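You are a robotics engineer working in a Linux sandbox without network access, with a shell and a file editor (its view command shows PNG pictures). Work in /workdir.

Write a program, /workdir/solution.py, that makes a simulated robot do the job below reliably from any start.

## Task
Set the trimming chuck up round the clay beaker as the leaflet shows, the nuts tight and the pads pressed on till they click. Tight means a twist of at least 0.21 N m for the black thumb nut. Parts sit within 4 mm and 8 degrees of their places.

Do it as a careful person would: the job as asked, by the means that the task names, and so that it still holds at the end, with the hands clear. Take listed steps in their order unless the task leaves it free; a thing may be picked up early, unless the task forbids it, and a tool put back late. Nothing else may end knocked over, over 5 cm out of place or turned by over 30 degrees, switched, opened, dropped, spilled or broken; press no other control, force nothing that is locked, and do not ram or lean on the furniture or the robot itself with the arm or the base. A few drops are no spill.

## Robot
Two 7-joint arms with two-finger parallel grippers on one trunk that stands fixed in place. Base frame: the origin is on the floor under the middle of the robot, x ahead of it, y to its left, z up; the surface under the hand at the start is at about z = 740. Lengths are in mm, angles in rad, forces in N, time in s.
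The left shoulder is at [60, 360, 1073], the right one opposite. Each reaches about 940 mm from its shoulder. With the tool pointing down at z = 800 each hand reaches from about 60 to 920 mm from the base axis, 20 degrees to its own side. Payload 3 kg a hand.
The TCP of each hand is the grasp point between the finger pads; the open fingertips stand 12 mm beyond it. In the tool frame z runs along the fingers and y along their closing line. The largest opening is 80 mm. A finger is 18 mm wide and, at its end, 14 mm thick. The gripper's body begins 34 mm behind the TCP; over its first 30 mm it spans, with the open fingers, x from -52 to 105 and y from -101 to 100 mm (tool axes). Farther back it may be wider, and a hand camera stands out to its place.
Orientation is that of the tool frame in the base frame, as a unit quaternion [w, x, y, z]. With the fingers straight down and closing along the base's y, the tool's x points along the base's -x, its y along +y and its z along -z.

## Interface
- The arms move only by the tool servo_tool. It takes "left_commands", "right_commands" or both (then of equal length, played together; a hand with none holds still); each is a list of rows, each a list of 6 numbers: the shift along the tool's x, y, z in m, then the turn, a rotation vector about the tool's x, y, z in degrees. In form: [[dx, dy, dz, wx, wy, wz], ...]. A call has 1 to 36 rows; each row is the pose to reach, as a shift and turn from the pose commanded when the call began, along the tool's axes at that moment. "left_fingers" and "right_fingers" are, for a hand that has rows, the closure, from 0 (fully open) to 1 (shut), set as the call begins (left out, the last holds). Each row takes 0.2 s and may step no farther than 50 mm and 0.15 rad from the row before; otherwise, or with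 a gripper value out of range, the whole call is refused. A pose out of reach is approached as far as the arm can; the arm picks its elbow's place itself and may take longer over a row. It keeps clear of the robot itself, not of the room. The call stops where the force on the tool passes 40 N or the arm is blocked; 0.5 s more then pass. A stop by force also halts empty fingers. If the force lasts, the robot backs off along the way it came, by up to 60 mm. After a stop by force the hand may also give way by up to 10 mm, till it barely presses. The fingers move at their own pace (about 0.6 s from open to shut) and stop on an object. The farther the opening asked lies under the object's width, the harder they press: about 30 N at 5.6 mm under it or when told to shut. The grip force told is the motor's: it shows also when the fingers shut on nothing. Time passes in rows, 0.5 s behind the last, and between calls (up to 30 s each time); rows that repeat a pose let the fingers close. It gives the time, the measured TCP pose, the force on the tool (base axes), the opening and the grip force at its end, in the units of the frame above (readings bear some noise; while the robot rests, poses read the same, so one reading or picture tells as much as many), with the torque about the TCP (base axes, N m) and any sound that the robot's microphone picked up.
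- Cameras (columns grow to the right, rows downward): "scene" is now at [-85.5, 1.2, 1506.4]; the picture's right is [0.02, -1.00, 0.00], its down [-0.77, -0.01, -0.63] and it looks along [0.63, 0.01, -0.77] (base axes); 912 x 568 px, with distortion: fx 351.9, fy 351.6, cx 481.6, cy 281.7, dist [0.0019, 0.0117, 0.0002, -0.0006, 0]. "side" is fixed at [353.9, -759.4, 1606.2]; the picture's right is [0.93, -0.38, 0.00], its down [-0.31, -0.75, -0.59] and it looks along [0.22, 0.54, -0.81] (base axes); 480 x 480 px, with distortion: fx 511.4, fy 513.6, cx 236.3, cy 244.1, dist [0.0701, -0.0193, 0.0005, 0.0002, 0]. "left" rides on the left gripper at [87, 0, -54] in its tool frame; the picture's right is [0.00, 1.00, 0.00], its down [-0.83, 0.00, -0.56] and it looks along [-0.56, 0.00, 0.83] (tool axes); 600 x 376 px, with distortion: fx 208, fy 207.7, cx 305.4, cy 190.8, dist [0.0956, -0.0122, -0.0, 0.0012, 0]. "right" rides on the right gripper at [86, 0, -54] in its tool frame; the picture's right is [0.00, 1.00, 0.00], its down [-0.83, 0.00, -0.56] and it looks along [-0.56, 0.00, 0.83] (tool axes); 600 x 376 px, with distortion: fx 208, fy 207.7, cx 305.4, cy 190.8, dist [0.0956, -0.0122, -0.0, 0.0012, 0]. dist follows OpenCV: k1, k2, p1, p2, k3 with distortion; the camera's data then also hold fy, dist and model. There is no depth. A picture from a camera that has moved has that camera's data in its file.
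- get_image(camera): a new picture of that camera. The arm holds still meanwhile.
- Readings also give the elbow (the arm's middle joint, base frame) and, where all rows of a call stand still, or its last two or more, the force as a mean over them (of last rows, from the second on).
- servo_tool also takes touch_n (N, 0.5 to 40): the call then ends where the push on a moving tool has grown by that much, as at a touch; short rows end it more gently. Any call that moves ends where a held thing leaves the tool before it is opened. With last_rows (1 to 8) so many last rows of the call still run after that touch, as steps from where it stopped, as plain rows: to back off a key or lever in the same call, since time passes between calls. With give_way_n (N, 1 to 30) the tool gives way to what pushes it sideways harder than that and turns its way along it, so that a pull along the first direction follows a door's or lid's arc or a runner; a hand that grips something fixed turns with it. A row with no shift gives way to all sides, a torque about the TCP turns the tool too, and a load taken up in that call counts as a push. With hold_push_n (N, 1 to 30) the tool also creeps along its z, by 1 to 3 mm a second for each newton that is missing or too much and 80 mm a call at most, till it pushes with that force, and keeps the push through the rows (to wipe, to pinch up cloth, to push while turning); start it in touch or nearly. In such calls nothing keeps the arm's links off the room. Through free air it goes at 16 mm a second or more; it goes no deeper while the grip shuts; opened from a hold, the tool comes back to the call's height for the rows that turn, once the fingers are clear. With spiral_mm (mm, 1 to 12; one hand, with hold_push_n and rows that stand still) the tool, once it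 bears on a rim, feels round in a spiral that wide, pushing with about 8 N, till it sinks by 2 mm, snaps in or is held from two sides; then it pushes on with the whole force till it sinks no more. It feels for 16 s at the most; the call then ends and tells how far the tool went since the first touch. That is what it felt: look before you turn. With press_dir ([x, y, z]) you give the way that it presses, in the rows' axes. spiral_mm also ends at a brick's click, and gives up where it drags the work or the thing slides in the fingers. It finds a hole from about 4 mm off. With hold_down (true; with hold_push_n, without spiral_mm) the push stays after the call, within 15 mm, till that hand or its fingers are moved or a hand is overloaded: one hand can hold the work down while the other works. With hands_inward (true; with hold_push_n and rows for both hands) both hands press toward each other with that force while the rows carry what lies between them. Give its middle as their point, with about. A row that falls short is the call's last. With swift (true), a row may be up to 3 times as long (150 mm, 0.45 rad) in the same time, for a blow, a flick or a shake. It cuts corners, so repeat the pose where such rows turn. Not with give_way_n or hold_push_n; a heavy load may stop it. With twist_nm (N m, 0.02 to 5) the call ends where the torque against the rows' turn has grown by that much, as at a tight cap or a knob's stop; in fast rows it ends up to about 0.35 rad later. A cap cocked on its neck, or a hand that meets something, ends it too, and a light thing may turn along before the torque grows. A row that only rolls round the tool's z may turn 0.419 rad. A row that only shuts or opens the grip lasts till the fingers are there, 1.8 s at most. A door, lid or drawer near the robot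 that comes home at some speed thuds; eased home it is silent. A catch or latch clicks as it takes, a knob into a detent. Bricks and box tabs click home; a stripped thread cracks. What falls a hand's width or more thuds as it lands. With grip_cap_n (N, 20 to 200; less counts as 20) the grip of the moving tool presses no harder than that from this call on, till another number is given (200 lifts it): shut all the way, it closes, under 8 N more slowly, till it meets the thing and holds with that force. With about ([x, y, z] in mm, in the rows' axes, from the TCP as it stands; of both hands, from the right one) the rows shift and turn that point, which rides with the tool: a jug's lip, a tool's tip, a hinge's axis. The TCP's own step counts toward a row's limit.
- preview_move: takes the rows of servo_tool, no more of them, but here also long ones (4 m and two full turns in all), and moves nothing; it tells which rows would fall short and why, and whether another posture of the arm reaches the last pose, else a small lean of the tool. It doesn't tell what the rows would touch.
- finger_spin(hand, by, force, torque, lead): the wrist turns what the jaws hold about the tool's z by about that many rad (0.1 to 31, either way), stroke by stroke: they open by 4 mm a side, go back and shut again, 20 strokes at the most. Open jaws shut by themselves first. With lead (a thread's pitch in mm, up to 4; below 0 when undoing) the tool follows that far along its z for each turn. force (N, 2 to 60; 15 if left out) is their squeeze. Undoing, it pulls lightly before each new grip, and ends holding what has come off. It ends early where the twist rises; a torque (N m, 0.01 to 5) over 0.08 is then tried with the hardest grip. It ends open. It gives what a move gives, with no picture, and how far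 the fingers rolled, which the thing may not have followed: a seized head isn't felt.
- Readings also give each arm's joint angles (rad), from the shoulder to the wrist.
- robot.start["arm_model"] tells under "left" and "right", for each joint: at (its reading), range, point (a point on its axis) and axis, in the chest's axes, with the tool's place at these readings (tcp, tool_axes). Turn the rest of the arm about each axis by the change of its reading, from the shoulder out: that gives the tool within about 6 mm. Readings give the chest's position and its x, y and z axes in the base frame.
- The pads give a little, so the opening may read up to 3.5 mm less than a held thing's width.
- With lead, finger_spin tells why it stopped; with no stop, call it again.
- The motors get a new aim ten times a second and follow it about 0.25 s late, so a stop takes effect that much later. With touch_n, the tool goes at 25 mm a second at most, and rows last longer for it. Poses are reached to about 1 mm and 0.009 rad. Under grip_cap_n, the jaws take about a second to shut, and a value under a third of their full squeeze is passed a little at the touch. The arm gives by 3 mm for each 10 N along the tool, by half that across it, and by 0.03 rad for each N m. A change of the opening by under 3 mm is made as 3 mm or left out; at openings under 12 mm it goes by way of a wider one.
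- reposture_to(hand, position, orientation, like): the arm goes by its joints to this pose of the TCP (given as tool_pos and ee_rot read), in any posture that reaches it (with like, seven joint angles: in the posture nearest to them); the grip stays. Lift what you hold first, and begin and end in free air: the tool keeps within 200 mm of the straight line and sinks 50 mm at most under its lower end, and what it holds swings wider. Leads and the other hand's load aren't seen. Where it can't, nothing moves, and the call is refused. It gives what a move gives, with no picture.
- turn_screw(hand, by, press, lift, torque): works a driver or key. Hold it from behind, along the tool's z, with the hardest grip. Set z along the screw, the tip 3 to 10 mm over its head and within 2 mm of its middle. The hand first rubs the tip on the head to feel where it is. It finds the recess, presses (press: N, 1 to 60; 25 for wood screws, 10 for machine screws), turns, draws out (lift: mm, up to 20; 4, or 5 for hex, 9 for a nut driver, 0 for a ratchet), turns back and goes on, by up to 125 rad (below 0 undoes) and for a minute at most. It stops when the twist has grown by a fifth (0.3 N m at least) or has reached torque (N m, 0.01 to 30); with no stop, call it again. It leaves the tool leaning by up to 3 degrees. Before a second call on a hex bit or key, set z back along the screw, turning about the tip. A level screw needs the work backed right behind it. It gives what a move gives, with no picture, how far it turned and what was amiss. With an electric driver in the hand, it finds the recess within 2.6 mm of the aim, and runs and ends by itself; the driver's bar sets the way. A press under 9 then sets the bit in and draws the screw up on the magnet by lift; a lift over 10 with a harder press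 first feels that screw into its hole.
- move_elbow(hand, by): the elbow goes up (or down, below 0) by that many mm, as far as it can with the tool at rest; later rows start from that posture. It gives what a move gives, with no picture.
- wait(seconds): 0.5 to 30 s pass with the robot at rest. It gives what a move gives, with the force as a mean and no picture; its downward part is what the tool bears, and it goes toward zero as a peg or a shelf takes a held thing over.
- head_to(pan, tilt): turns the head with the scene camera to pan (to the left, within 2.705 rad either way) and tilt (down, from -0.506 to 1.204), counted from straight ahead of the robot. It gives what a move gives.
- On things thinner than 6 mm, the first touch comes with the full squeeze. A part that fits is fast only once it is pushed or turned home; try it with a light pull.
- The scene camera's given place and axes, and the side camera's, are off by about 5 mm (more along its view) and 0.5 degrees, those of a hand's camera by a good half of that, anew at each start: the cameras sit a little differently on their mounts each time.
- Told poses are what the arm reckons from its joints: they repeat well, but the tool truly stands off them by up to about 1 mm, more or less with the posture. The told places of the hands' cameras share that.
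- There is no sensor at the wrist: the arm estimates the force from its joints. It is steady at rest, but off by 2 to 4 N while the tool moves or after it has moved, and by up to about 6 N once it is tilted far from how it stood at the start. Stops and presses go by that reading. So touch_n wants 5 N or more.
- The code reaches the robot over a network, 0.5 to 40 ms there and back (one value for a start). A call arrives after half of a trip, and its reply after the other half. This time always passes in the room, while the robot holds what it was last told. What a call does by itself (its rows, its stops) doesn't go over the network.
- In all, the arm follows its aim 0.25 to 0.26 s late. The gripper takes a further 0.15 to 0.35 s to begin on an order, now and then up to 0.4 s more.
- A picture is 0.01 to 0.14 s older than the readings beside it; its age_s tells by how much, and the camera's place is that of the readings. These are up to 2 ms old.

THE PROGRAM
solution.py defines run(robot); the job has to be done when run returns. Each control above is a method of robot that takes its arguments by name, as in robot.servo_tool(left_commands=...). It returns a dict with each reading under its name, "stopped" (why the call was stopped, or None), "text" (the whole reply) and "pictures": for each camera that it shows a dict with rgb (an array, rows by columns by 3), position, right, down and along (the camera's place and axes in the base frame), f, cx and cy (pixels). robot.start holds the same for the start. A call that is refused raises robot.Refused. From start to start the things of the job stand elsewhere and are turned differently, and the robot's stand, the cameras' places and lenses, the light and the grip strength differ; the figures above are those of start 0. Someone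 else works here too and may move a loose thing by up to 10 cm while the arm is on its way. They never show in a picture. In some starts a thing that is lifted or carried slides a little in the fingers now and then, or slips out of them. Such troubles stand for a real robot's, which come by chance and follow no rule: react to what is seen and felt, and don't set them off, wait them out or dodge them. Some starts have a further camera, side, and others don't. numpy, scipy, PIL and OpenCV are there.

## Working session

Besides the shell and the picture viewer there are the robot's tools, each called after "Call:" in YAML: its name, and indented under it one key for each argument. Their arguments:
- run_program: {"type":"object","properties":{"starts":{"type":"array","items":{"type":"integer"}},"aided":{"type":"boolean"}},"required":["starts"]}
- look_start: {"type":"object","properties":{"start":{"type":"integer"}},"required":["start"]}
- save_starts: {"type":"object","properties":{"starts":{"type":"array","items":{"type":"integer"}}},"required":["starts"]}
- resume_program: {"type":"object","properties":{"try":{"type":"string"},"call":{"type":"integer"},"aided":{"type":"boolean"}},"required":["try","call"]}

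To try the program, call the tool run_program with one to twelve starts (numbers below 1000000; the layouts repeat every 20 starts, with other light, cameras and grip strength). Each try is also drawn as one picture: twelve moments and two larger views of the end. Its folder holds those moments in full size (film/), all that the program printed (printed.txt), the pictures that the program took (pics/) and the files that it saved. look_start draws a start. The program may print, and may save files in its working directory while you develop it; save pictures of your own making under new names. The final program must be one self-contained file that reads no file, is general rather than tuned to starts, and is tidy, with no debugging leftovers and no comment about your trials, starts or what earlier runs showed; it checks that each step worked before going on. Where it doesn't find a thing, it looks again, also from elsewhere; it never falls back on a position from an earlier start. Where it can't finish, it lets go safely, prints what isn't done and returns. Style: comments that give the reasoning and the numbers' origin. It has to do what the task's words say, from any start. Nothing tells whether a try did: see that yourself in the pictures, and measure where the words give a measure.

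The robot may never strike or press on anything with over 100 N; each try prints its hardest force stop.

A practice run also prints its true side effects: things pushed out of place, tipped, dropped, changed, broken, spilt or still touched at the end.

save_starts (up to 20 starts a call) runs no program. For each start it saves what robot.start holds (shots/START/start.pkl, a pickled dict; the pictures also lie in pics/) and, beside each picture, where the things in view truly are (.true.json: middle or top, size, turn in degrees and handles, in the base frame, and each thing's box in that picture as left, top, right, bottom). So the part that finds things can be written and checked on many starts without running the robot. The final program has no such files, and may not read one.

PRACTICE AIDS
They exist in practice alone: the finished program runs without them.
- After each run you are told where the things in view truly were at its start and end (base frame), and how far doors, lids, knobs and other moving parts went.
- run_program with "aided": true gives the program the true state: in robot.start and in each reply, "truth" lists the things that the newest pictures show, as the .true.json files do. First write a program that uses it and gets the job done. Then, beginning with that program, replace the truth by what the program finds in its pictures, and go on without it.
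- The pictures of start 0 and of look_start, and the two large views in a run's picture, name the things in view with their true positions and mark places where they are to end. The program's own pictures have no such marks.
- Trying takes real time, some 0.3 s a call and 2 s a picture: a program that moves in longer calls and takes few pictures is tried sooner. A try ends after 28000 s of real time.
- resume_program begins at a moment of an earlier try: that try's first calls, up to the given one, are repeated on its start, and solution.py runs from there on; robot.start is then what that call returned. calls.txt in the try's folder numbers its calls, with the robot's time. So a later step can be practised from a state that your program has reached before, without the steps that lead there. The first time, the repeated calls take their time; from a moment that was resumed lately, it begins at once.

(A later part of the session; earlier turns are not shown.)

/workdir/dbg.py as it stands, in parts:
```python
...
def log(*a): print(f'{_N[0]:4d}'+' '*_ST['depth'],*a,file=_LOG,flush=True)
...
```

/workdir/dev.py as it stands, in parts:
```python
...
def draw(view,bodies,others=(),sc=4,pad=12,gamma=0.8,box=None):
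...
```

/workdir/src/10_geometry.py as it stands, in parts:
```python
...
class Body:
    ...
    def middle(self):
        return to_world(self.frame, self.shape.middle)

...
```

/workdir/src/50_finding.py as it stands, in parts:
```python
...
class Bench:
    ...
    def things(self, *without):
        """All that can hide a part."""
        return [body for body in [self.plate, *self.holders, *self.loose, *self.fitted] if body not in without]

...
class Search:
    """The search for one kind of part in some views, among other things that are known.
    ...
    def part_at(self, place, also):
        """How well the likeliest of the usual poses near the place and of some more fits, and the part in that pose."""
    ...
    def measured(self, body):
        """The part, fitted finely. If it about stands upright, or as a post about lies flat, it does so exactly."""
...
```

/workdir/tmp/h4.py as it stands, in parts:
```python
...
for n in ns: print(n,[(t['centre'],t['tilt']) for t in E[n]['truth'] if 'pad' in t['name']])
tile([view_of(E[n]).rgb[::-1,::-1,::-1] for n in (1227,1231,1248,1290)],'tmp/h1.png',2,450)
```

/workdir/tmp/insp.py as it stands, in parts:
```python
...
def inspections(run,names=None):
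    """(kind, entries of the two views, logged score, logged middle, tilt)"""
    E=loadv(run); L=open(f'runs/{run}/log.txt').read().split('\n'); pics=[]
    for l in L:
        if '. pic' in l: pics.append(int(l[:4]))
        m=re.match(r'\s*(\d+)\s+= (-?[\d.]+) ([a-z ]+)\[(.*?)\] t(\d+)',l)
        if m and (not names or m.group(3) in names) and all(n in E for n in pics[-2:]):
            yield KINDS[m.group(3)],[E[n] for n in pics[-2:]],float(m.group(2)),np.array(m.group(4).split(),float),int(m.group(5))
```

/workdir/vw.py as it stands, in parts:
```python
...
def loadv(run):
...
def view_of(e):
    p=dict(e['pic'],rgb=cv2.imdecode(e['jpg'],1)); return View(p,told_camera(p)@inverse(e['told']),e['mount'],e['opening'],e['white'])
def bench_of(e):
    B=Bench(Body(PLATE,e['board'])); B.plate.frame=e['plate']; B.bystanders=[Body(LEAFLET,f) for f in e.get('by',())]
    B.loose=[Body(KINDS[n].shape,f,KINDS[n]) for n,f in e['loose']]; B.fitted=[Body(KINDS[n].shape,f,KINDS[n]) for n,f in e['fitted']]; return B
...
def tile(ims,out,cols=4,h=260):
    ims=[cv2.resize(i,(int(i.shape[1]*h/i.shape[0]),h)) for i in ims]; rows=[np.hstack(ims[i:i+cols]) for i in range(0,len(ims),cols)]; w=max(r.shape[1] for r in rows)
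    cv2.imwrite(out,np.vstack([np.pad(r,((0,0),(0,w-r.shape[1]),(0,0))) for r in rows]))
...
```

Call:
run_program:
  starts: [120,121,122,123,124,125,127,129,131,132,136,138]
  aided: true

```text
start 120: the program ran to its end; ended at 2593 s after 1492 calls; force stops 1, the hardest at 59 N; side effects: none; picture: runs/028_start120/film.png
truly, at the start (base frame, mm): chuck plate middle [565.0, -75.0, 789.0], turned -90.0 degrees; chuck jaw middle [548.0, 126.0, 761.0], turned 54.0 degrees; nylon washer middle [580.0, -245.0, 766.0], turned -90.0 degrees; steel chuck post middle [655.0, -265.0, 787.0], turned -90.0 degrees; chuck jaw middle [571.0, 343.0, 749.0], turned -178.0 degrees; nylon washer middle [580.0, -295.0, 766.0], turned -90.0 degrees; steel chuck post middle [655.0, -320.0, 787.0], turned -90.0 degrees; chuck jaw middle [671.0, 225.0, 761.0], turned -135.0 degrees; nylon washer middle [580.0, -345.0, 766.0], turned -90.0 degrees; steel chuck post middle [655.0, -375.0, 787.0], turned -90.0 degrees; cork mat middle [435.0, 105.0, 758.0], turned -90.0 degrees; wooden centring cone middle [401.0, 200.0, 771.0], turned 47.0 degrees; upturned clay beaker middle [429.0, 346.0, 768.0], turned -174.0 degrees; brass trimming spinner middle [406.0, 37.0, 762.0], turned 111.0 degrees; black thumb nut middle [534.0, -256.0, 760.0], turned 126.0 degrees; rubber pad middle [417.0, -108.0, 765.0], turned 118.0 degrees
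truly, at the end (base frame, mm): chuck plate middle [565.0, -75.0, 789.0], turned -91.0 degrees; chuck jaw middle [636.0, -76.0, 791.0], turned -1.0 degrees; nylon washer middle [659.0, -77.0, 802.0], turned -92.0 degrees; steel chuck post middle [544.0, -112.0, 817.0], turned -120.0 degrees; chuck jaw middle [529.0, -137.0, 791.0], turned -121.0 degrees; nylon washer middle [517.0, -156.0, 802.0], turned 123.0 degrees; steel chuck post middle [601.0, -120.0, 793.0], turned -153.0 degrees; chuck jaw middle [530.0, -12.0, 791.0], turned 119.0 degrees; nylon washer middle [519.0, 6.0, 802.0], turned -1.0 degrees; steel chuck post middle [607.0, -76.0, 817.0], turned -91.0 degrees; cork mat middle [566.0, -75.0, 788.0], turned -92.0 degrees; wooden centring cone middle [565.0, -75.0, 813.0], turned 47.0 degrees; upturned clay beaker middle [429.0, 346.0, 768.0], turned -174.0 degrees; brass trimming spinner middle [406.0, 37.0, 762.0], turned 111.0 degrees; black thumb nut middle [659.0, -77.0, 812.0], turned 110.0 degrees; rubber pad middle [497.0, 125.0, 765.0], turned 117.0 degrees
Trying again: the jaw slipped out of the fingers.
Trying again: the jaw is not plainly in its place.
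Trying again: the fingers did not get round the jaw.
Trying again: the washer is not plainly in its place.
Trying again: the post is not plainly in its place.
Trying again: the fingers did not get round the post.
Not finished: the post can not be gripped where it lies. Fitted so far: {'cork mat': 1, 'cone': 1, 'jaw': 3, 'washer': 3, 'thumb nut': 3, 'post': 2}.
calls [1492, 245] cpu 1142

start 121: the program ran to its end; ended at 2662 s after 1538 calls; force stops 0; side effects: none; picture: runs/028_start121/film.png
truly, at the start (base frame, mm): chuck plate middle [715.0, 25.0, 789.0], turned -90.0 degrees; chuck jaw middle [808.0, 222.0, 761.0], turned 66.0 degrees; nylon washer middle [730.0, -145.0, 766.0], turned -90.0 degrees; steel chuck post middle [805.0, -165.0, 787.0], turned -90.0 degrees; chuck jaw middle [676.0, 271.0, 761.0], turned 44.0 degrees; nylon washer middle [730.0, -195.0, 766.0], turned -90.0 degrees; steel chuck post middle [805.0, -220.0, 787.0], turned -90.0 degrees; chuck jaw middle [730.0, 403.0, 759.0], turned 32.0 degrees; nylon washer middle [730.0, -245.0, 766.0], turned -90.0 degrees; steel chuck post middle [805.0, -275.0, 787.0], turned -90.0 degrees; cork mat middle [585.0, 205.0, 758.0], turned -90.0 degrees; wooden centring cone middle [543.0, 307.0, 771.0], turned -45.0 degrees; upturned clay beaker middle [633.0, 386.0, 796.0], turned -32.0 degrees; brass trimming spinner middle [567.0, 91.0, 762.0], turned 8.0 degrees; black thumb nut middle [655.0, -145.0, 760.0], turned 90.0 degrees; rubber pad middle [569.0, -91.0, 765.0], turned -167.0 degrees
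truly, at the end (base frame, mm): chuck plate middle [715.0, 25.0, 789.0], turned -90.0 degrees; chuck jaw middle [680.0, 87.0, 791.0], turned 121.0 degrees; nylon washer middle [669.0, -57.0, 802.0], turned -14.0 degrees; steel chuck post middle [695.0, -11.0, 817.0], turned 113.0 degrees; chuck jaw middle [787.0, 25.0, 791.0], turned 0.0 degrees; nylon washer middle [809.0, 26.0, 802.0], turned -29.0 degrees; steel chuck post middle [758.0, 25.0, 817.0], turned -113.0 degrees; chuck jaw middle [680.0, -36.0, 791.0], turned -120.0 degrees; nylon washer middle [667.0, 106.0, 802.0], turned -89.0 degrees; steel chuck post middle [695.0, 62.0, 817.0], turned -73.0 degrees; cork mat middle [716.0, 25.0, 788.0], turned -75.0 degrees; wooden centring cone middle [716.0, 25.0, 813.0], turned -45.0 degrees; upturned clay beaker middle [810.0, 345.0, 796.0], turned -32.0 degrees; brass trimming spinner middle [570.0, 183.0, 762.0], turned -8.0 degrees; black thumb nut middle [809.0, 25.0, 812.0], turned 111.0 degrees; rubber pad middle [758.0, 25.0, 849.0], turned -166.0 degrees
Trying again: the thumb nut is not plainly in its place.
Trying again: the post is not plainly in its place.
Trying again: injected post.
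Trying again: the pad is not plainly in its place.
Trying again: the pad is not plainly in its place.
Not finished: the pad can not be gripped where it lies. Fitted so far: {'cork mat': 1, 'cone': 1, 'jaw': 3, 'washer': 3, 'thumb nut': 3, 'post': 3, 'pad': 2}.
calls [1538, 208] cpu 595

start 122: the program ran to its end; ended at 783 s after 523 calls; force stops 0; side effects: none; picture: runs/028_start122/film.png
truly, at the start (base frame, mm): chuck plate middle [615.0, 25.0, 789.0], turned -90.0 degrees; chuck jaw middle [752.0, 312.0, 761.0], turned 84.0 degrees; nylon washer middle [630.0, -145.0, 766.0], turned -90.0 degrees; steel chuck post middle [705.0, -165.0, 787.0], turned -90.0 degrees; chuck jaw middle [568.0, 261.0, 761.0], turned 148.0 degrees; nylon washer middle [630.0, -195.0, 766.0], turned -90.0 degrees; steel chuck post middle [705.0, -220.0, 787.0], turned -90.0 degrees; chuck jaw middle [666.0, 350.0, 761.0], turned -20.0 degrees; nylon washer middle [630.0, -245.0, 766.0], turned -90.0 degrees; steel chuck post middle [705.0, -275.0, 787.0], turned -90.0 degrees; cork mat middle [485.0, 205.0, 758.0], turned -90.0 degrees; wooden centring cone middle [537.0, 351.0, 771.0], turned 75.0 degrees; upturned clay beaker middle [454.0, 367.0, 796.0], turned 21.0 degrees; brass trimming spinner middle [455.0, 71.0, 762.0], turned -105.0 degrees; black thumb nut middle [574.0, -147.0, 760.0], turned 169.0 degrees; rubber pad middle [480.0, -145.0, 765.0], turned 90.0 degrees
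truly, at the end (base frame, mm): chuck plate middle [615.0, 25.0, 789.0], turned -90.0 degrees; chuck jaw middle [579.0, -37.0, 791.0], turned -119.0 degrees; nylon washer middle [568.0, 106.0, 802.0], turned -81.0 degrees; steel chuck post middle [705.0, -165.0, 787.0], turned -90.0 degrees; chuck jaw middle [580.0, 87.0, 791.0], turned 120.0 degrees; nylon washer middle [672.0, -88.0, 754.0], turned 161.0 degrees; steel chuck post middle [705.0, -220.0, 787.0], turned -90.0 degrees; chuck jaw middle [687.0, 24.0, 791.0], turned 0.0 degrees; nylon washer middle [709.0, 25.0, 802.0], turned -90.0 degrees; steel chuck post middle [705.0, -275.0, 787.0], turned -90.0 degrees; cork mat middle [615.0, 25.0, 788.0], turned 98.0 degrees; wooden centring cone middle [616.0, 26.0, 813.0], turned 74.0 degrees; upturned clay beaker middle [454.0, 367.0, 796.0], turned 21.0 degrees; brass trimming spinner middle [455.0, 71.0, 762.0], turned -105.0 degrees; black thumb nut middle [574.0, -147.0, 760.0], turned 169.0 degrees; rubber pad middle [480.0, -145.0, 765.0], turned 90.0 degrees
Trying again: the cork mat is not plainly in its place.
Trying again: injected jaw.
Trying again: the washer is not plainly in its place.
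Not finished: the washer can not be gripped where it lies. Fitted so far: {'cork mat': 1, 'cone': 1, 'jaw': 3, 'washer': 2}.
calls [523, 111] cpu 98

start 123: the program ran to its end; ended at 2137 s after 1149 calls; force stops 0; side effects: none; picture: runs/028_start123/film.png
truly, at the start (base frame, mm): chuck plate middle [665.0, 25.0, 789.0], turned -90.0 degrees; chuck jaw middle [791.0, 237.0, 761.0], turned 84.0 degrees; nylon washer middle [680.0, -145.0, 766.0], turned -90.0 degrees; steel chuck post middle [755.0, -165.0, 787.0], turned -90.0 degrees; chuck jaw middle [737.0, 274.0, 761.0], turned 97.0 degrees; nylon washer middle [680.0, -195.0, 766.0], turned -90.0 degrees; steel chuck post middle [755.0, -220.0, 787.0], turned -90.0 degrees; chuck jaw middle [665.0, 428.0, 749.0], turned -2.0 degrees; nylon washer middle [680.0, -245.0, 766.0], turned -90.0 degrees; steel chuck post middle [755.0, -275.0, 787.0], turned -90.0 degrees; cork mat middle [474.0, 215.0, 755.0], turned 0.0 degrees; wooden centring cone middle [516.0, 302.0, 771.0], turned 123.0 degrees; upturned clay beaker middle [504.0, 380.0, 796.0], turned 177.0 degrees; brass trimming spinner middle [520.0, 110.0, 762.0], turned -90.0 degrees; black thumb nut middle [515.0, 53.0, 760.0], turned 3.0 degrees; rubber pad middle [506.0, -103.0, 765.0], turned 14.0 degrees
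truly, at the end (base frame, mm): chuck plate middle [666.0, 26.0, 789.0], turned -91.0 degrees; chuck jaw middle [739.0, 26.0, 791.0], turned 0.0 degrees; nylon washer middle [620.0, 108.0, 802.0], turned -91.0 degrees; steel chuck post middle [710.0, 26.0, 817.0], turned -90.0 degrees; chuck jaw middle [630.0, -36.0, 791.0], turned -120.0 degrees; nylon washer middle [761.0, 25.0, 802.0], turned -62.0 degrees; steel chuck post middle [645.0, -11.0, 817.0], turned -57.0 degrees; chuck jaw middle [632.0, 88.0, 791.0], turned 119.0 degrees; nylon washer middle [619.0, -56.0, 802.0], turned -30.0 degrees; steel chuck post middle [633.0, -181.0, 757.0], turned -166.0 degrees; cork mat middle [667.0, 26.0, 788.0], turned -61.0 degrees; wooden centring cone middle [667.0, 26.0, 813.0], turned 124.0 degrees; upturned clay beaker middle [559.0, 225.0, 796.0], turned 177.0 degrees; brass trimming spinner middle [520.0, 110.0, 762.0], turned -90.0 degrees; black thumb nut middle [760.0, 25.0, 812.0], turned -19.0 degrees; rubber pad middle [506.0, -103.0, 765.0], turned 14.0 degrees
Trying again: the post slipped out of the fingers.
Trying again: injected post.
Trying again: injected post.
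Trying again: injected post.
Not finished: the post can not be gripped where it lies. Fitted so far: {'cork mat': 1, 'cone': 1, 'jaw': 3, 'washer': 3, 'thumb nut': 3, 'post': 2}.
calls [1149, 175] cpu 650

start 124: the program ran to its end; ended at 2068 s after 1290 calls; force stops 0; side effects: none; picture: runs/028_start124/film.png
truly, at the start (base frame, mm): chuck plate middle [615.0, -25.0, 789.0], turned -90.0 degrees; chuck jaw middle [566.0, 167.0, 761.0], turned 116.0 degrees; nylon washer middle [630.0, -195.0, 766.0], turned -90.0 degrees; steel chuck post middle [705.0, -215.0, 787.0], turned -90.0 degrees; chuck jaw middle [468.0, 325.0, 761.0], turned -99.0 degrees; nylon washer middle [630.0, -245.0, 766.0], turned -90.0 degrees; steel chuck post middle [705.0, -270.0, 787.0], turned -90.0 degrees; chuck jaw middle [608.0, 281.0, 761.0], turned -94.0 degrees; nylon washer middle [630.0, -295.0, 766.0], turned -90.0 degrees; steel chuck post middle [705.0, -325.0, 787.0], turned -90.0 degrees; cork mat middle [485.0, 155.0, 758.0], turned -90.0 degrees; wooden centring cone middle [681.0, 252.0, 771.0], turned -28.0 degrees; upturned clay beaker middle [542.0, 384.0, 784.0], turned -173.0 degrees; brass trimming spinner middle [458.0, 52.0, 762.0], turned 163.0 degrees; black thumb nut middle [555.0, -195.0, 760.0], turned 90.0 degrees; rubber pad middle [480.0, -195.0, 765.0], turned 90.0 degrees
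truly, at the end (base frame, mm): chuck plate middle [615.0, -25.0, 789.0], turned -90.0 degrees; chuck jaw middle [579.0, 37.0, 791.0], turned 120.0 degrees; nylon washer middle [568.0, 56.0, 802.0], turned -90.0 degrees; steel chuck post middle [658.0, -25.0, 817.0], turned -90.0 degrees; chuck jaw middle [580.0, -87.0, 791.0], turned -120.0 degrees; nylon washer middle [709.0, -24.0, 802.0], turned -90.0 degrees; steel chuck post middle [595.0, -62.0, 817.0], turned -74.0 degrees; chuck jaw middle [687.0, -25.0, 791.0], turned 0.0 degrees; nylon washer middle [568.0, -107.0, 802.0], turned -29.0 degrees; steel chuck post middle [594.0, 12.0, 817.0], turned -92.0 degrees; cork mat middle [616.0, -26.0, 788.0], turned -76.0 degrees; wooden centring cone middle [616.0, -25.0, 813.0], turned -28.0 degrees; upturned clay beaker middle [615.0, -26.0, 838.0], turned -168.0 degrees; brass trimming spinner middle [615.0, -27.0, 886.0], turned 163.0 degrees; black thumb nut middle [568.0, -107.0, 812.0], turned 78.0 degrees; rubber pad middle [594.0, 12.0, 849.0], turned 92.0 degrees
Trying again: injected post.
Trying again: the pad slipped out of the fingers.
Trying again: the spinner is not plainly in its place.
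The chuck is set up.
calls [1290, 171] cpu 176

start 125: the program ran to its end; ended at 1964 s after 1220 calls; force stops 0; side effects: none; picture: runs/028_start125/film.png
truly, at the start (base frame, mm): chuck plate middle [515.0, -25.0, 789.0], turned -90.0 degrees; chuck jaw middle [586.0, 152.0, 761.0], turned 10.0 degrees; nylon washer middle [530.0, -195.0, 766.0], turned -90.0 degrees; steel chuck post middle [605.0, -215.0, 787.0], turned -90.0 degrees; chuck jaw middle [624.0, 231.0, 761.0], turned 103.0 degrees; nylon washer middle [530.0, -245.0, 766.0], turned -90.0 degrees; steel chuck post middle [605.0, -270.0, 787.0], turned -90.0 degrees; chuck jaw middle [538.0, 395.0, 749.0], turned 3.0 degrees; nylon washer middle [530.0, -295.0, 766.0], turned -90.0 degrees; steel chuck post middle [605.0, -325.0, 787.0], turned -90.0 degrees; cork mat middle [385.0, 155.0, 758.0], turned -90.0 degrees; wooden centring cone middle [616.0, 328.0, 771.0], turned -168.0 degrees; upturned clay beaker middle [416.0, 396.0, 784.0], turned 43.0 degrees; brass trimming spinner middle [370.0, 60.0, 762.0], turned -90.0 degrees; black thumb nut middle [422.0, -174.0, 760.0], turned 90.0 degrees; rubber pad middle [469.0, -175.0, 765.0], turned -138.0 degrees
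truly, at the end (base frame, mm): chuck plate middle [515.0, -25.0, 789.0], turned -90.0 degrees; chuck jaw middle [587.0, -25.0, 791.0], turned -1.0 degrees; nylon washer middle [467.0, -106.0, 802.0], turned -90.0 degrees; steel chuck post middle [558.0, -25.0, 817.0], turned -92.0 degrees; chuck jaw middle [479.0, 38.0, 791.0], turned 120.0 degrees; nylon washer middle [468.0, 57.0, 802.0], turned -92.0 degrees; steel chuck post middle [495.0, -61.0, 817.0], turned -92.0 degrees; chuck jaw middle [479.0, -86.0, 791.0], turned -120.0 degrees; nylon washer middle [609.0, -25.0, 802.0], turned -91.0 degrees; steel chuck post middle [494.0, 12.0, 817.0], turned -89.0 degrees; cork mat middle [516.0, -25.0, 788.0], turned -90.0 degrees; wooden centring cone middle [515.0, -25.0, 813.0], turned -168.0 degrees; upturned clay beaker middle [516.0, -24.0, 838.0], turned 39.0 degrees; brass trimming spinner middle [515.0, -23.0, 886.0], turned -90.0 degrees; black thumb nut middle [469.0, 57.0, 812.0], turned 76.0 degrees; rubber pad middle [494.0, 12.0, 849.0], turned -138.0 degrees
Trying again: the pad is not plainly in its place.
The chuck is set up.
calls [1220, 147] cpu 166

start 127: the program ran to its end; ended at 1966 s after 1088 calls; force stops 0; side effects: none; picture: runs/028_start127/film.png
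truly, at the start (base frame, mm): chuck plate middle [715.0, -75.0, 789.0], turned -90.0 degrees; chuck jaw middle [837.0, 130.0, 761.0], turned 120.0 degrees; nylon washer middle [730.0, -245.0, 766.0], turned -90.0 degrees; steel chuck post middle [805.0, -265.0, 787.0], turned -90.0 degrees; chuck jaw middle [687.0, 339.0, 749.0], turned -174.0 degrees; nylon washer middle [730.0, -295.0, 766.0], turned -90.0 degrees; steel chuck post middle [805.0, -320.0, 787.0], turned -90.0 degrees; chuck jaw middle [554.0, 279.0, 761.0], turned -9.0 degrees; nylon washer middle [730.0, -345.0, 766.0], turned -90.0 degrees; steel chuck post middle [805.0, -375.0, 787.0], turned -90.0 degrees; cork mat middle [585.0, 105.0, 758.0], turned -90.0 degrees; wooden centring cone middle [658.0, 151.0, 771.0], turned 111.0 degrees; upturned clay beaker middle [809.0, 363.0, 769.0], turned 3.0 degrees; brass trimming spinner middle [570.0, 10.0, 762.0], turned -90.0 degrees; black thumb nut middle [619.0, -236.0, 760.0], turned 90.0 degrees; rubber pad middle [640.0, -284.0, 765.0], turned -114.0 degrees
truly, at the end (base frame, mm): chuck plate middle [715.0, -74.0, 789.0], turned -91.0 degrees; chuck jaw middle [680.0, -11.0, 791.0], turned 119.0 degrees; nylon washer middle [809.0, -76.0, 802.0], turned -76.0 degrees; steel chuck post middle [783.0, -203.0, 772.0], turned -156.0 degrees; chuck jaw middle [678.0, -137.0, 791.0], turned -121.0 degrees; nylon washer middle [670.0, 8.0, 802.0], turned -77.0 degrees; steel chuck post middle [693.0, -112.0, 817.0], turned -92.0 degrees; chuck jaw middle [787.0, -75.0, 791.0], turned -1.0 degrees; nylon washer middle [666.0, -155.0, 802.0], turned -61.0 degrees; steel chuck post middle [758.0, -74.0, 817.0], turned -90.0 degrees; cork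 mat middle [716.0, -74.0, 788.0], turned -123.0 degrees; wooden centring cone middle [716.0, -75.0, 813.0], turned 107.0 degrees; upturned clay beaker middle [809.0, 363.0, 769.0], turned 3.0 degrees; brass trimming spinner middle [570.0, 10.0, 762.0], turned -90.0 degrees; black thumb nut middle [667.0, -155.0, 812.0], turned 68.0 degrees; rubber pad middle [640.0, -284.0, 765.0], turned -114.0 degrees
Trying again: the washer is not plainly in its place.
Trying again: the post slipped out of the fingers.
Trying again: injected post.
Not finished: the post can not be gripped where it lies. Fitted so far: {'cork mat': 1, 'cone': 1, 'jaw': 3, 'washer': 3, 'thumb nut': 3, 'post': 2}.
calls [1088, 151] cpu 455

start 129: the program ran to its end; ended at 1870 s after 1155 calls; force stops 0; side effects: none; picture: runs/028_start129/film.png
truly, at the start (base frame, mm): chuck plate middle [515.0, 25.0, 789.0], turned -90.0 degrees; chuck jaw middle [484.0, 226.0, 761.0], turned -9.0 degrees; nylon washer middle [530.0, -145.0, 766.0], turned -90.0 degrees; steel chuck post middle [605.0, -165.0, 787.0], turned -90.0 degrees; chuck jaw middle [603.0, 273.0, 761.0], turned 27.0 degrees; nylon washer middle [530.0, -195.0, 766.0], turned -90.0 degrees; steel chuck post middle [605.0, -220.0, 787.0], turned -90.0 degrees; chuck jaw middle [464.0, 392.0, 761.0], turned -165.0 degrees; nylon washer middle [530.0, -245.0, 766.0], turned -90.0 degrees; steel chuck post middle [605.0, -275.0, 787.0], turned -90.0 degrees; cork mat middle [328.0, 183.0, 756.0], turned -141.0 degrees; wooden centring cone middle [544.0, 418.0, 759.0], turned -172.0 degrees; upturned clay beaker middle [340.0, 300.0, 796.0], turned 59.0 degrees; brass trimming spinner middle [365.0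, -24.0, 762.0], turned 171.0 degrees; black thumb nut middle [455.0, -145.0, 760.0], turned 90.0 degrees; rubber pad middle [380.0, -145.0, 765.0], turned 90.0 degrees
truly, at the end (base frame, mm): chuck plate middle [515.0, 24.0, 789.0], turned -91.0 degrees; chuck jaw middle [479.0, -37.0, 791.0], turned -121.0 degrees; nylon washer middle [469.0, 106.0, 802.0], turned -91.0 degrees; steel chuck post middle [558.0, 24.0, 817.0], turned -91.0 degrees; chuck jaw middle [587.0, 24.0, 791.0], turned -1.0 degrees; nylon washer middle [467.0, -57.0, 802.0], turned -46.0 degrees; steel chuck post middle [605.0, -220.0, 787.0], turned -90.0 degrees; chuck jaw middle [480.0, 87.0, 791.0], turned 120.0 degrees; nylon washer middle [609.0, 23.0, 802.0], turned -91.0 degrees; steel chuck post middle [541.0, -20.0, 793.0], turned -5.0 degrees; cork mat middle [514.0, 25.0, 788.0], turned -174.0 degrees; wooden centring cone middle [514.0, 25.0, 813.0], turned -170.0 degrees; upturned clay beaker middle [370.0, 306.0, 796.0], turned 59.0 degrees; brass trimming spinner middle [365.0, -24.0, 762.0], turned 171.0 degrees; black thumb nut middle [609.0, 23.0, 816.0], turned 79.0 degrees; rubber pad middle [380.0, -145.0, 765.0], turned 90.0 degrees
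Trying again: the thumb nut is stiff before it is down.
Trying again: the post is not plainly in its place.
Not finished: the post can not be gripped where it lies. Fitted so far: {'cork mat': 1, 'cone': 1, 'jaw': 3, 'washer': 3, 'thumb nut': 3, 'post': 1}.
calls [1155, 147] cpu 573

start 131: the program ran to its end; ended at 2217 s after 1337 calls; force stops 0; side effects: none; picture: runs/028_start131/film.png
truly, at the start (base frame, mm): chuck plate middle [615.0, 75.0, 789.0], turned -90.0 degrees; chuck jaw middle [663.0, 255.0, 761.0], turned 180.0 degrees; nylon washer middle [630.0, -95.0, 766.0], turned -90.0 degrees; steel chuck post middle [705.0, -115.0, 787.0], turned -90.0 degrees; chuck jaw middle [636.0, 476.0, 749.0], turned -165.0 degrees; nylon washer middle [630.0, -145.0, 766.0], turned -90.0 degrees; steel chuck post middle [705.0, -170.0, 787.0], turned -90.0 degrees; chuck jaw middle [688.0, 356.0, 761.0], turned -150.0 degrees; nylon washer middle [630.0, -195.0, 766.0], turned -90.0 degrees; steel chuck post middle [705.0, -225.0, 787.0], turned -90.0 degrees; cork mat middle [476.0, 244.0, 758.0], turned -163.0 degrees; wooden centring cone middle [562.0, 341.0, 771.0], turned -103.0 degrees; upturned clay beaker middle [489.0, 478.0, 784.0], turned 175.0 degrees; brass trimming spinner middle [470.0, 160.0, 762.0], turned -90.0 degrees; black thumb nut middle [529.0, -93.0, 760.0], turned 11.0 degrees; rubber pad middle [725.0, -77.0, 765.0], turned 148.0 degrees
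truly, at the end (base frame, mm): chuck plate middle [615.0, 76.0, 789.0], turned -90.0 degrees; chuck jaw middle [580.0, 139.0, 791.0], turned 120.0 degrees; nylon washer middle [568.0, -6.0, 802.0], turned 137.0 degrees; steel chuck post middle [594.0, 113.0, 817.0], turned -89.0 degrees; chuck jaw middle [579.0, 14.0, 791.0], turned -121.0 degrees; nylon washer middle [709.0, 75.0, 802.0], turned -90.0 degrees; steel chuck post middle [594.0, 39.0, 817.0], turned -100.0 degrees; chuck jaw middle [686.0, 76.0, 791.0], turned -1.0 degrees; nylon washer middle [569.0, 157.0, 802.0], turned -150.0 degrees; steel chuck post middle [657.0, 76.0, 817.0], turned -89.0 degrees; cork mat middle [615.0, 76.0, 788.0], turned -149.0 degrees; wooden centring cone middle [615.0, 76.0, 813.0], turned -109.0 degrees; upturned clay beaker middle [615.0, 77.0, 838.0], turned -157.0 degrees; brass trimming spinner middle [615.0, 76.0, 886.0], turned -91.0 degrees; black thumb nut middle [709.0, 75.0, 812.0], turned 4.0 degrees; rubber pad middle [594.0, 113.0, 849.0], turned 153.0 degrees
Trying again: injected washer.
Trying again: injected washer.
Trying again: the thumb nut is not where it was.
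Trying again: the post is not plainly in its place.
Trying again: the pad is not plainly in its place.
Trying again: injected pad.
The chuck is set up.
calls [1337, 201] cpu 375

start 132: the program ran to its end; ended at 2499 s after 1369 calls; force stops 2, the hardest at 44 N; side effects: none; picture: runs/028_start132/film.png
truly, at the start (base frame, mm): chuck plate middle [515.0, -25.0, 789.0], turned -90.0 degrees; chuck jaw middle [524.0, 138.0, 761.0], turned 179.0 degrees; nylon washer middle [530.0, -195.0, 766.0], turned -90.0 degrees; steel chuck post middle [605.0, -215.0, 787.0], turned -90.0 degrees; chuck jaw middle [436.0, 383.0, 755.0], turned -106.0 degrees; nylon washer middle [530.0, -245.0, 766.0], turned -90.0 degrees; steel chuck post middle [605.0, -270.0, 787.0], turned -90.0 degrees; chuck jaw middle [580.0, 266.0, 761.0], turned 157.0 degrees; nylon washer middle [530.0, -295.0, 766.0], turned -90.0 degrees; steel chuck post middle [605.0, -325.0, 787.0], turned -90.0 degrees; cork mat middle [350.0, 99.0, 758.0], turned -84.0 degrees; wooden centring cone middle [533.0, 365.0, 765.0], turned -77.0 degrees; upturned clay beaker middle [466.0, 256.0, 796.0], turned -137.0 degrees; brass trimming spinner middle [356.0, 22.0, 762.0], turned -23.0 degrees; black thumb nut middle [473.0, -197.0, 760.0], turned -176.0 degrees; rubber pad middle [366.0, -151.0, 765.0], turned 64.0 degrees
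truly, at the end (base frame, mm): chuck plate middle [553.0, -18.0, 789.0], turned -89.0 degrees; chuck jaw middle [516.0, 44.0, 791.0], turned 120.0 degrees; nylon washer middle [505.0, 63.0, 802.0], turned 30.0 degrees; steel chuck post middle [595.0, -18.0, 817.0], turned -44.0 degrees; chuck jaw middle [624.0, -18.0, 791.0], turned 1.0 degrees; nylon washer middle [507.0, -100.0, 802.0], turned -29.0 degrees; steel chuck post middle [532.0, -55.0, 817.0], turned -88.0 degrees; chuck jaw middle [518.0, -80.0, 791.0], turned -119.0 degrees; nylon washer middle [646.0, -18.0, 802.0], turned -88.0 degrees; steel chuck post middle [573.0, -71.0, 793.0], turned -134.0 degrees; cork mat middle [552.0, -17.0, 788.0], turned -87.0 degrees; wooden centring cone middle [552.0, -17.0, 813.0], turned -83.0 degrees; upturned clay beaker middle [466.0, 256.0, 796.0], turned -137.0 degrees; brass trimming spinner middle [356.0, 22.0, 762.0], turned -23.0 degrees; black thumb nut middle [506.0, -100.0, 812.0], turned 172.0 degrees; rubber pad middle [366.0, -151.0, 765.0], turned 64.0 degrees
Trying again: the post is not plainly in its place.
Trying again: the fingers did not get round the post.
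Trying again: the fingers did not get round the post.
Trying again: the fingers did not get round the post.
Trying again: the fingers did not get round the post.
Trying again: the fingers did not get round the post.
Trying again: the post is not where it was.
Trying again: the post is not where it was.
Trying again: the post is not where it was.
Trying again: the fingers did not get round the post.
Trying again: the fingers did not get round the post.
Trying again: the fingers did not get round the post.
Trying again: the fingers did not get round the post.
Trying again: the fingers did not get round the post.
Trying again: stopped in row 4 (right hand): the force on the tool passed its limit at 43 N (the readings are from after the stop); the commanded pose is now the measured one.
Trying again: stopped in row 1 (left hand): the force on the tool passed its limit at 44 N (the readings are from after the stop); the commanded pose is now the measured one.
Not finished: the post can not be gripped where it lies. Fitted so far: {'cork mat': 1, 'cone': 1, 'jaw': 3, 'washer': 3, 'thumb nut': 3, 'post': 2}.
calls [1369, 207] cpu 952

start 136: the program ran to its end; ended at 2050 s after 1104 calls; force stops 0; side effects: none; picture: runs/028_start136/film.png
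truly, at the start (base frame, mm): chuck plate middle [565.0, -75.0, 789.0], turned -90.0 degrees; chuck jaw middle [684.0, 107.0, 761.0], turned 174.0 degrees; nylon washer middle [580.0, -245.0, 766.0], turned -90.0 degrees; steel chuck post middle [655.0, -265.0, 787.0], turned -90.0 degrees; chuck jaw middle [649.0, 271.0, 761.0], turned 75.0 degrees; nylon washer middle [580.0, -295.0, 766.0], turned -90.0 degrees; steel chuck post middle [655.0, -320.0, 787.0], turned -90.0 degrees; chuck jaw middle [492.0, 343.0, 749.0], turned -44.0 degrees; nylon washer middle [580.0, -345.0, 766.0], turned -90.0 degrees; steel chuck post middle [655.0, -375.0, 787.0], turned -90.0 degrees; cork mat middle [382.0, 77.0, 757.0], turned 169.0 degrees; wooden centring cone middle [398.0, 293.0, 771.0], turned -93.0 degrees; upturned clay beaker middle [443.0, 166.0, 796.0], turned -127.0 degrees; brass trimming spinner middle [413.0, -82.0, 762.0], turned -32.0 degrees; black thumb nut middle [518.0, -249.0, 760.0], turned 106.0 degrees; rubber pad middle [453.0, -242.0, 765.0], turned -152.0 degrees
truly, at the end (base frame, mm): chuck plate middle [566.0, -75.0, 789.0], turned -91.0 degrees; chuck jaw middle [530.0, -136.0, 791.0], turned -121.0 degrees; nylon washer middle [659.0, -76.0, 802.0], turned -91.0 degrees; steel chuck post middle [546.0, -111.0, 817.0], turned -90.0 degrees; chuck jaw middle [638.0, -76.0, 791.0], turned -1.0 degrees; nylon washer middle [520.0, 7.0, 802.0], turned -150.0 degrees; steel chuck post middle [609.0, -76.0, 817.0], turned -106.0 degrees; chuck jaw middle [531.0, -13.0, 791.0], turned 118.0 degrees; nylon washer middle [518.0, -156.0, 802.0], turned -91.0 degrees; steel chuck post middle [531.0, -74.0, 796.0], turned 52.0 degrees; cork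 mat middle [567.0, -76.0, 788.0], turned 164.0 degrees; wooden centring cone middle [567.0, -75.0, 813.0], turned -95.0 degrees; upturned clay beaker middle [443.0, 166.0, 796.0], turned -127.0 degrees; brass trimming spinner middle [413.0, -82.0, 762.0], turned -32.0 degrees; black thumb nut middle [520.0, 7.0, 812.0], turned 100.0 degrees; rubber pad middle [453.0, -242.0, 765.0], turned -152.0 degrees
Trying again: injected cork mat.
Trying again: the jaw is not plainly in its place.
Trying again: injected post.
Trying again: the post is not plainly in its place.
Not finished: the post can not be gripped where it lies. Fitted so far: {'cork mat': 1, 'cone': 1, 'jaw': 3, 'washer': 3, 'thumb nut': 3, 'post': 2}.
calls [1104, 185] cpu 923

start 138: the program ran to its end; ended at 1805 s after 989 calls; force stops 0; side effects: none; picture: runs/028_start138/film.png
truly, at the start (base frame, mm): chuck plate middle [565.0, 75.0, 789.0], turned -90.0 degrees; chuck jaw middle [613.0, 255.0, 761.0], turned -180.0 degrees; nylon washer middle [580.0, -95.0, 766.0], turned -90.0 degrees; steel chuck post middle [655.0, -115.0, 787.0], turned -90.0 degrees; chuck jaw middle [505.0, 477.0, 756.0], turned -81.0 degrees; nylon washer middle [580.0, -145.0, 766.0], turned -90.0 degrees; steel chuck post middle [655.0, -170.0, 787.0], turned -90.0 degrees; chuck jaw middle [665.0, 397.0, 761.0], turned -112.0 degrees; nylon washer middle [580.0, -195.0, 766.0], turned -90.0 degrees; steel chuck post middle [655.0, -225.0, 787.0], turned -90.0 degrees; cork mat middle [399.0, 48.0, 758.0], turned -86.0 degrees; wooden centring cone middle [409.0, 463.0, 766.0], turned 164.0 degrees; upturned clay beaker middle [522.0, 365.0, 796.0], turned 162.0 degrees; brass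 trimming spinner middle [409.0, 191.0, 762.0], turned 48.0 degrees; black thumb nut middle [505.0, -95.0, 760.0], turned 90.0 degrees; rubber pad middle [411.0, -21.0, 765.0], turned 168.0 degrees
truly, at the end (base frame, mm): chuck plate middle [565.0, 76.0, 789.0], turned -91.0 degrees; chuck jaw middle [530.0, 14.0, 791.0], turned -120.0 degrees; nylon washer middle [517.0, -5.0, 802.0], turned -31.0 degrees; steel chuck post middle [579.0, 38.0, 810.0], turned -92.0 degrees; chuck jaw middle [531.0, 137.0, 791.0], turned 119.0 degrees; nylon washer middle [519.0, 158.0, 802.0], turned -121.0 degrees; steel chuck post middle [608.0, 75.0, 817.0], turned -94.0 degrees; chuck jaw middle [637.0, 75.0, 791.0], turned -1.0 degrees; nylon washer middle [659.0, 74.0, 802.0], turned -91.0 degrees; steel chuck post middle [545.0, 39.0, 817.0], turned -88.0 degrees; cork mat middle [566.0, 75.0, 788.0], turned -72.0 degrees; wooden centring cone middle [565.0, 77.0, 813.0], turned 165.0 degrees; upturned clay beaker middle [522.0, 365.0, 796.0], turned 162.0 degrees; brass trimming spinner middle [409.0, 191.0, 762.0], turned 48.0 degrees; black thumb nut middle [659.0, 75.0, 812.0], turned 73.0 degrees; rubber pad middle [411.0, -21.0, 765.0], turned 167.0 degrees
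Trying again: the jaw is not plainly in its place.
Trying again: the post is not plainly in its place.
Not finished: the post can not be gripped where it lies. Fitted so far: {'cork mat': 1, 'cone': 1, 'jaw': 3, 'washer': 3, 'thumb nut': 3, 'post': 2}.
calls [989, 150] cpu 534
```

```bash
cd /workdir; ./py rep.py 028_start129 028_start123 028_start127 | cut -c1-215; grep -n "tighten\|strokes" runs/028_start129/log.txt
```

```text
== runs/028_start129
  217 > lay_down right beaker at [340.  299.5 795.7] cost 1.9 lean 0 b 1 open 69.5 to [369.8 305.  752. ]
  221 right beaker lean 0 b 0 chuck plate [0. 0. 0. 0. 0. 0.] a0.00
  224 right beaker lean 0 b 0 chuck plate [0. 0. 0. 0. 0. 0.] a0.00
  247 right cork mat lean 19 b 5 . servo r 9 t377 [514.4  24.2 893.7] F [ 0.2  2.5 -1.5] Tz-0.05 w40.0 y2.28  ['stopped in row 9 (right hand): the held thing left the tool; the commanded pose is now the measured one
  299 left jaw lean 0 b 0 spiral ['the left tool went since the first touch: [-1.7, -0.3, -19.5]', 'stopped in row 25 (left hand): it sank and bears agai
  561 left thumb nut lean 0 b 0 !! Mishap('the thumb nut is stiff before it is down') 0.33@804 0.71@808 0.68@809
  630 left thumb nut lean 0 b 0 hold [-0.2  0.1  3.6 -0.   0.4  0. ] a0.21
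  1020 right post lean 0 b 0 ['heard: thud']
  1034 right post lean 0 b 0 !! Mishap('the post is not plainly in its place')
  1152 right post lean 0 b 0 !! Unfinished('the post can not be gripped where it lies')
  nuts SS-S@808.3 --S@806.5 --S---SSS---SS@803.3 -------------SS@803.1 snap | insp post0.27 | conf | elbow 8
== runs/028_start123
  222 > lay_down left beaker at [503.6 380.  796.1] cost 0.3 lean 0 b 0 open 69.5 to [639.  305.6 752. ]
  227 left beaker lean 0 b 0 chuck plate [ 0.7 -1.9  0.2  0.   0.   0.1] a0.68
  358 > lay_down left beaker at [639.5 305.5 796. ] cost 0.3 lean 0 b 0 open 69.5 to [559.1 225.4 752. ]
  888 right post lean 0 b 0 . servo r 5 t1581 [ 754.3 -164.2  834.9] F [ 0.2  0.5 -1.2] Tz0.11 w0.0 y-44.77  ['stopped in row 5 (right hand): the held thing left the tool; the commanded pose is now the measured one'
  889 right post lean 0 b 0 !! Slipped('the post slipped out of the fingers')
  931 right post lean 0 b 0 ['heard: thud']
  933 right post lean 0 b 0 !! Slipped('injected post')
  1000 right post lean 0 b 0 !! Slipped('injected post')
  1063 > lay_down right post at [ 719.8 -141.2  756.9] cost 1.3 lean 20 b 70 open 22 to [ 542.3 -184.3  756.8]
  1066 right post lean 20 b 70 ['heard: thud']
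  1068 right post lean 20 b 70 !! Slipped('injected post')
  1148 right post lean 20 b 70 !! Unfinished('the post can not be gripped where it lies')
  nuts -------------S@803.7 S-------------S@804.1 -------------S@803.0 snap | insp pad0.11 post0.31 | conf | elbow 18
== runs/028_start127
  339 right washer lean 10 b 10 ['heard: thud']
  353 right washer lean 10 b 10 !! Mishap('the washer is not plainly in its place')
  965 right post lean 0 b 0 . servo r 4 t1634 [ 805.  -264.   924.3] F [-0.9 -1.7 -0.1] Tz0.10 w0.0 y60.00  ['stopped in row 4 (right hand): the held thing left the tool; the commanded pose is now the measured one']
  966 right post lean 0 b 0 !! Slipped('the post slipped out of the fingers')
  1000 right post lean 0 b 0 ['heard: thud']
  1002 right post lean 0 b 0 !! Slipped('injected post')
  1086 right post lean 0 b 0 !! Unfinished('the post can not be gripped where it lies')
  nuts -S--S------S---S@803.6 -------------SS@802.9 -------------S@803.6 snap | insp sher0.23 post0.00 | conf | elbow 5
618: 459 > tighten thumb nut[609.4  23.8 818.4] t0 thumb nut@[609.3  23.3 810.7]
724: 561 strokes SS-S nut z 808.3
727: 562 > tighten thumb nut[609.8  23.6 816.7] t1 thumb nut@[609.2  23.3 811.2]
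779: 610 strokes --S nut z 806.5
821: 639 > tighten thumb nut[468.4 106.2 819.4] t0 thumb nut@[468.4 106.1 811.3]
1046: 860 strokes --S---SSS---SS nut z 803.3
1084: 885 > tighten thumb nut[465.9 -56.4 819.2] t1 thumb nut@[465.2 -56.3 810.5]
1183: 980 strokes -------------SS nut z 803.1
```

```bash
cd /workdir && cat > tmp/g1.py <<'E'
from vw import *
import re
ims=[]; C={}
for s in (120,121,122,123,127,129,132,136,138):
    run=f'028_start{s}'; E=loadv(run); ns=list(E)[-2:]
    L=[l for l in open(f'runs/{run}/log.txt') if re.match(r'\s*\d+\s+= -?[\d.]+ [a-z ]+\[',l)]; print(s,L[-1].strip())
    m=re.search(r'= \S+ ([a-z ]+)\[(.*?)\]',L[-1]); p=np.array(m.group(2).split(),float)
    V=[view_of(E[n]) for n in ns]; B=bench_of(E[ns[-1]]); part=min((b for b in B.loose if b.kind.name==m.group(1)),key=lambda b:np.linalg.norm(b.middle-p))
    S=Search(B,part.kind,V,B.things(part),part.middle[2]); sc,seen=S.part_at(part.middle,[part]); part.frame=S.measured(seen).frame
    t=min((t for t in E[ns[-1]]['truth']),key=lambda t:np.linalg.norm(t['centre']-part.middle))
    print('   ',round(sc,2),part.middle,part.axis,'truth',t['name'],t['centre'],t['tilt'],'plate',B.plate.middle)
    C[s]=(E[ns[0]],E[ns[-1]],B.loose.index(part),part.frame)
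    ims+=[draw(v,[part],B.things(part),sc=-420,pad=55) for v in V]
pickle.dump(C,open('/tmp/c028.pkl','wb'))
tile(ims,'tmp/h1.png',6,300)
E
./py tmp/g1.py
```

```text
120 1490    = 0.32 post[ 516.9 -133.6  787.1] t89
    0.32 [ 516.89 -133.65  787.12] [ 0.53  0.85 -0.02] truth chuck jaw [529.0, -137.0, 791.0] 0 plate [564.1  -75.44 796.88]
121 1533     = 0.76 spinner[569.7 183.9 761.7] t0
    0.76 [569.7  183.87 761.73] [ 0. -0.  1.] truth brass trimming spinner [570.0, 183.0, 762.0] 0 plate [717.08  24.97 797.34]
122 471   = 0.48 washer[671.2 -89.3 753.7] t0
    0.59 [670.63 -89.08 753.7 ] [ 0. -0.  1.] truth nylon washer [672.0, -88.0, 754.0] 180 plate [614.26  23.97 797.12]
123 1148   = 0.44 post[742.4  11.3 788.7] t90
    0.44 [742.43  11.34 788.66] [ 1.   -0.02  0.01] truth chuck jaw [739.0, 26.0, 791.0] 0 plate [666.2   26.18 797.18]
127 1086   = 0.34 post[790.2 -61.2 786.7] t88
    0.34 [790.24 -61.24 786.71] [ 1.   -0.03 -0.04] truth chuck jaw [787.0, -75.0, 791.0] 0 plate [714.18 -73.71 797.39]
129 1152   = 0.36 post[575.4   2.9 788.7] t82
    0.36 [575.4    2.95 788.71] [ 0.99 -0.01 -0.13] truth chuck jaw [587.0, 24.0, 791.0] 0 plate [514.34  24.2  796.36]
132 1367    = 0.27 post[643.5  11.3 756.8] t90
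    0.31 [643.52  11.27 756.85] [ 0.53 -0.85 -0.  ] truth chuck jaw [624.0, -18.0, 791.0] 1 plate [515.73 -25.04 797.25]
136 1102    = 0.37 post[643.7 -87.4 788.8] t88
    0.37 [643.66 -87.45 788.79] [ 1.    0.01 -0.04] truth chuck jaw [638.0, -76.0, 791.0] 0 plate [566.12 -75.07 797.03]
138 986   = 0.32 post[642.5  61.1 791.2] t86
    0.32 [642.54  61.09 791.16] [ 1.    0.03 -0.07] truth chuck jaw [637.0, 75.0, 791.0] 0 plate [565.41  76.47 796.9 ]
```

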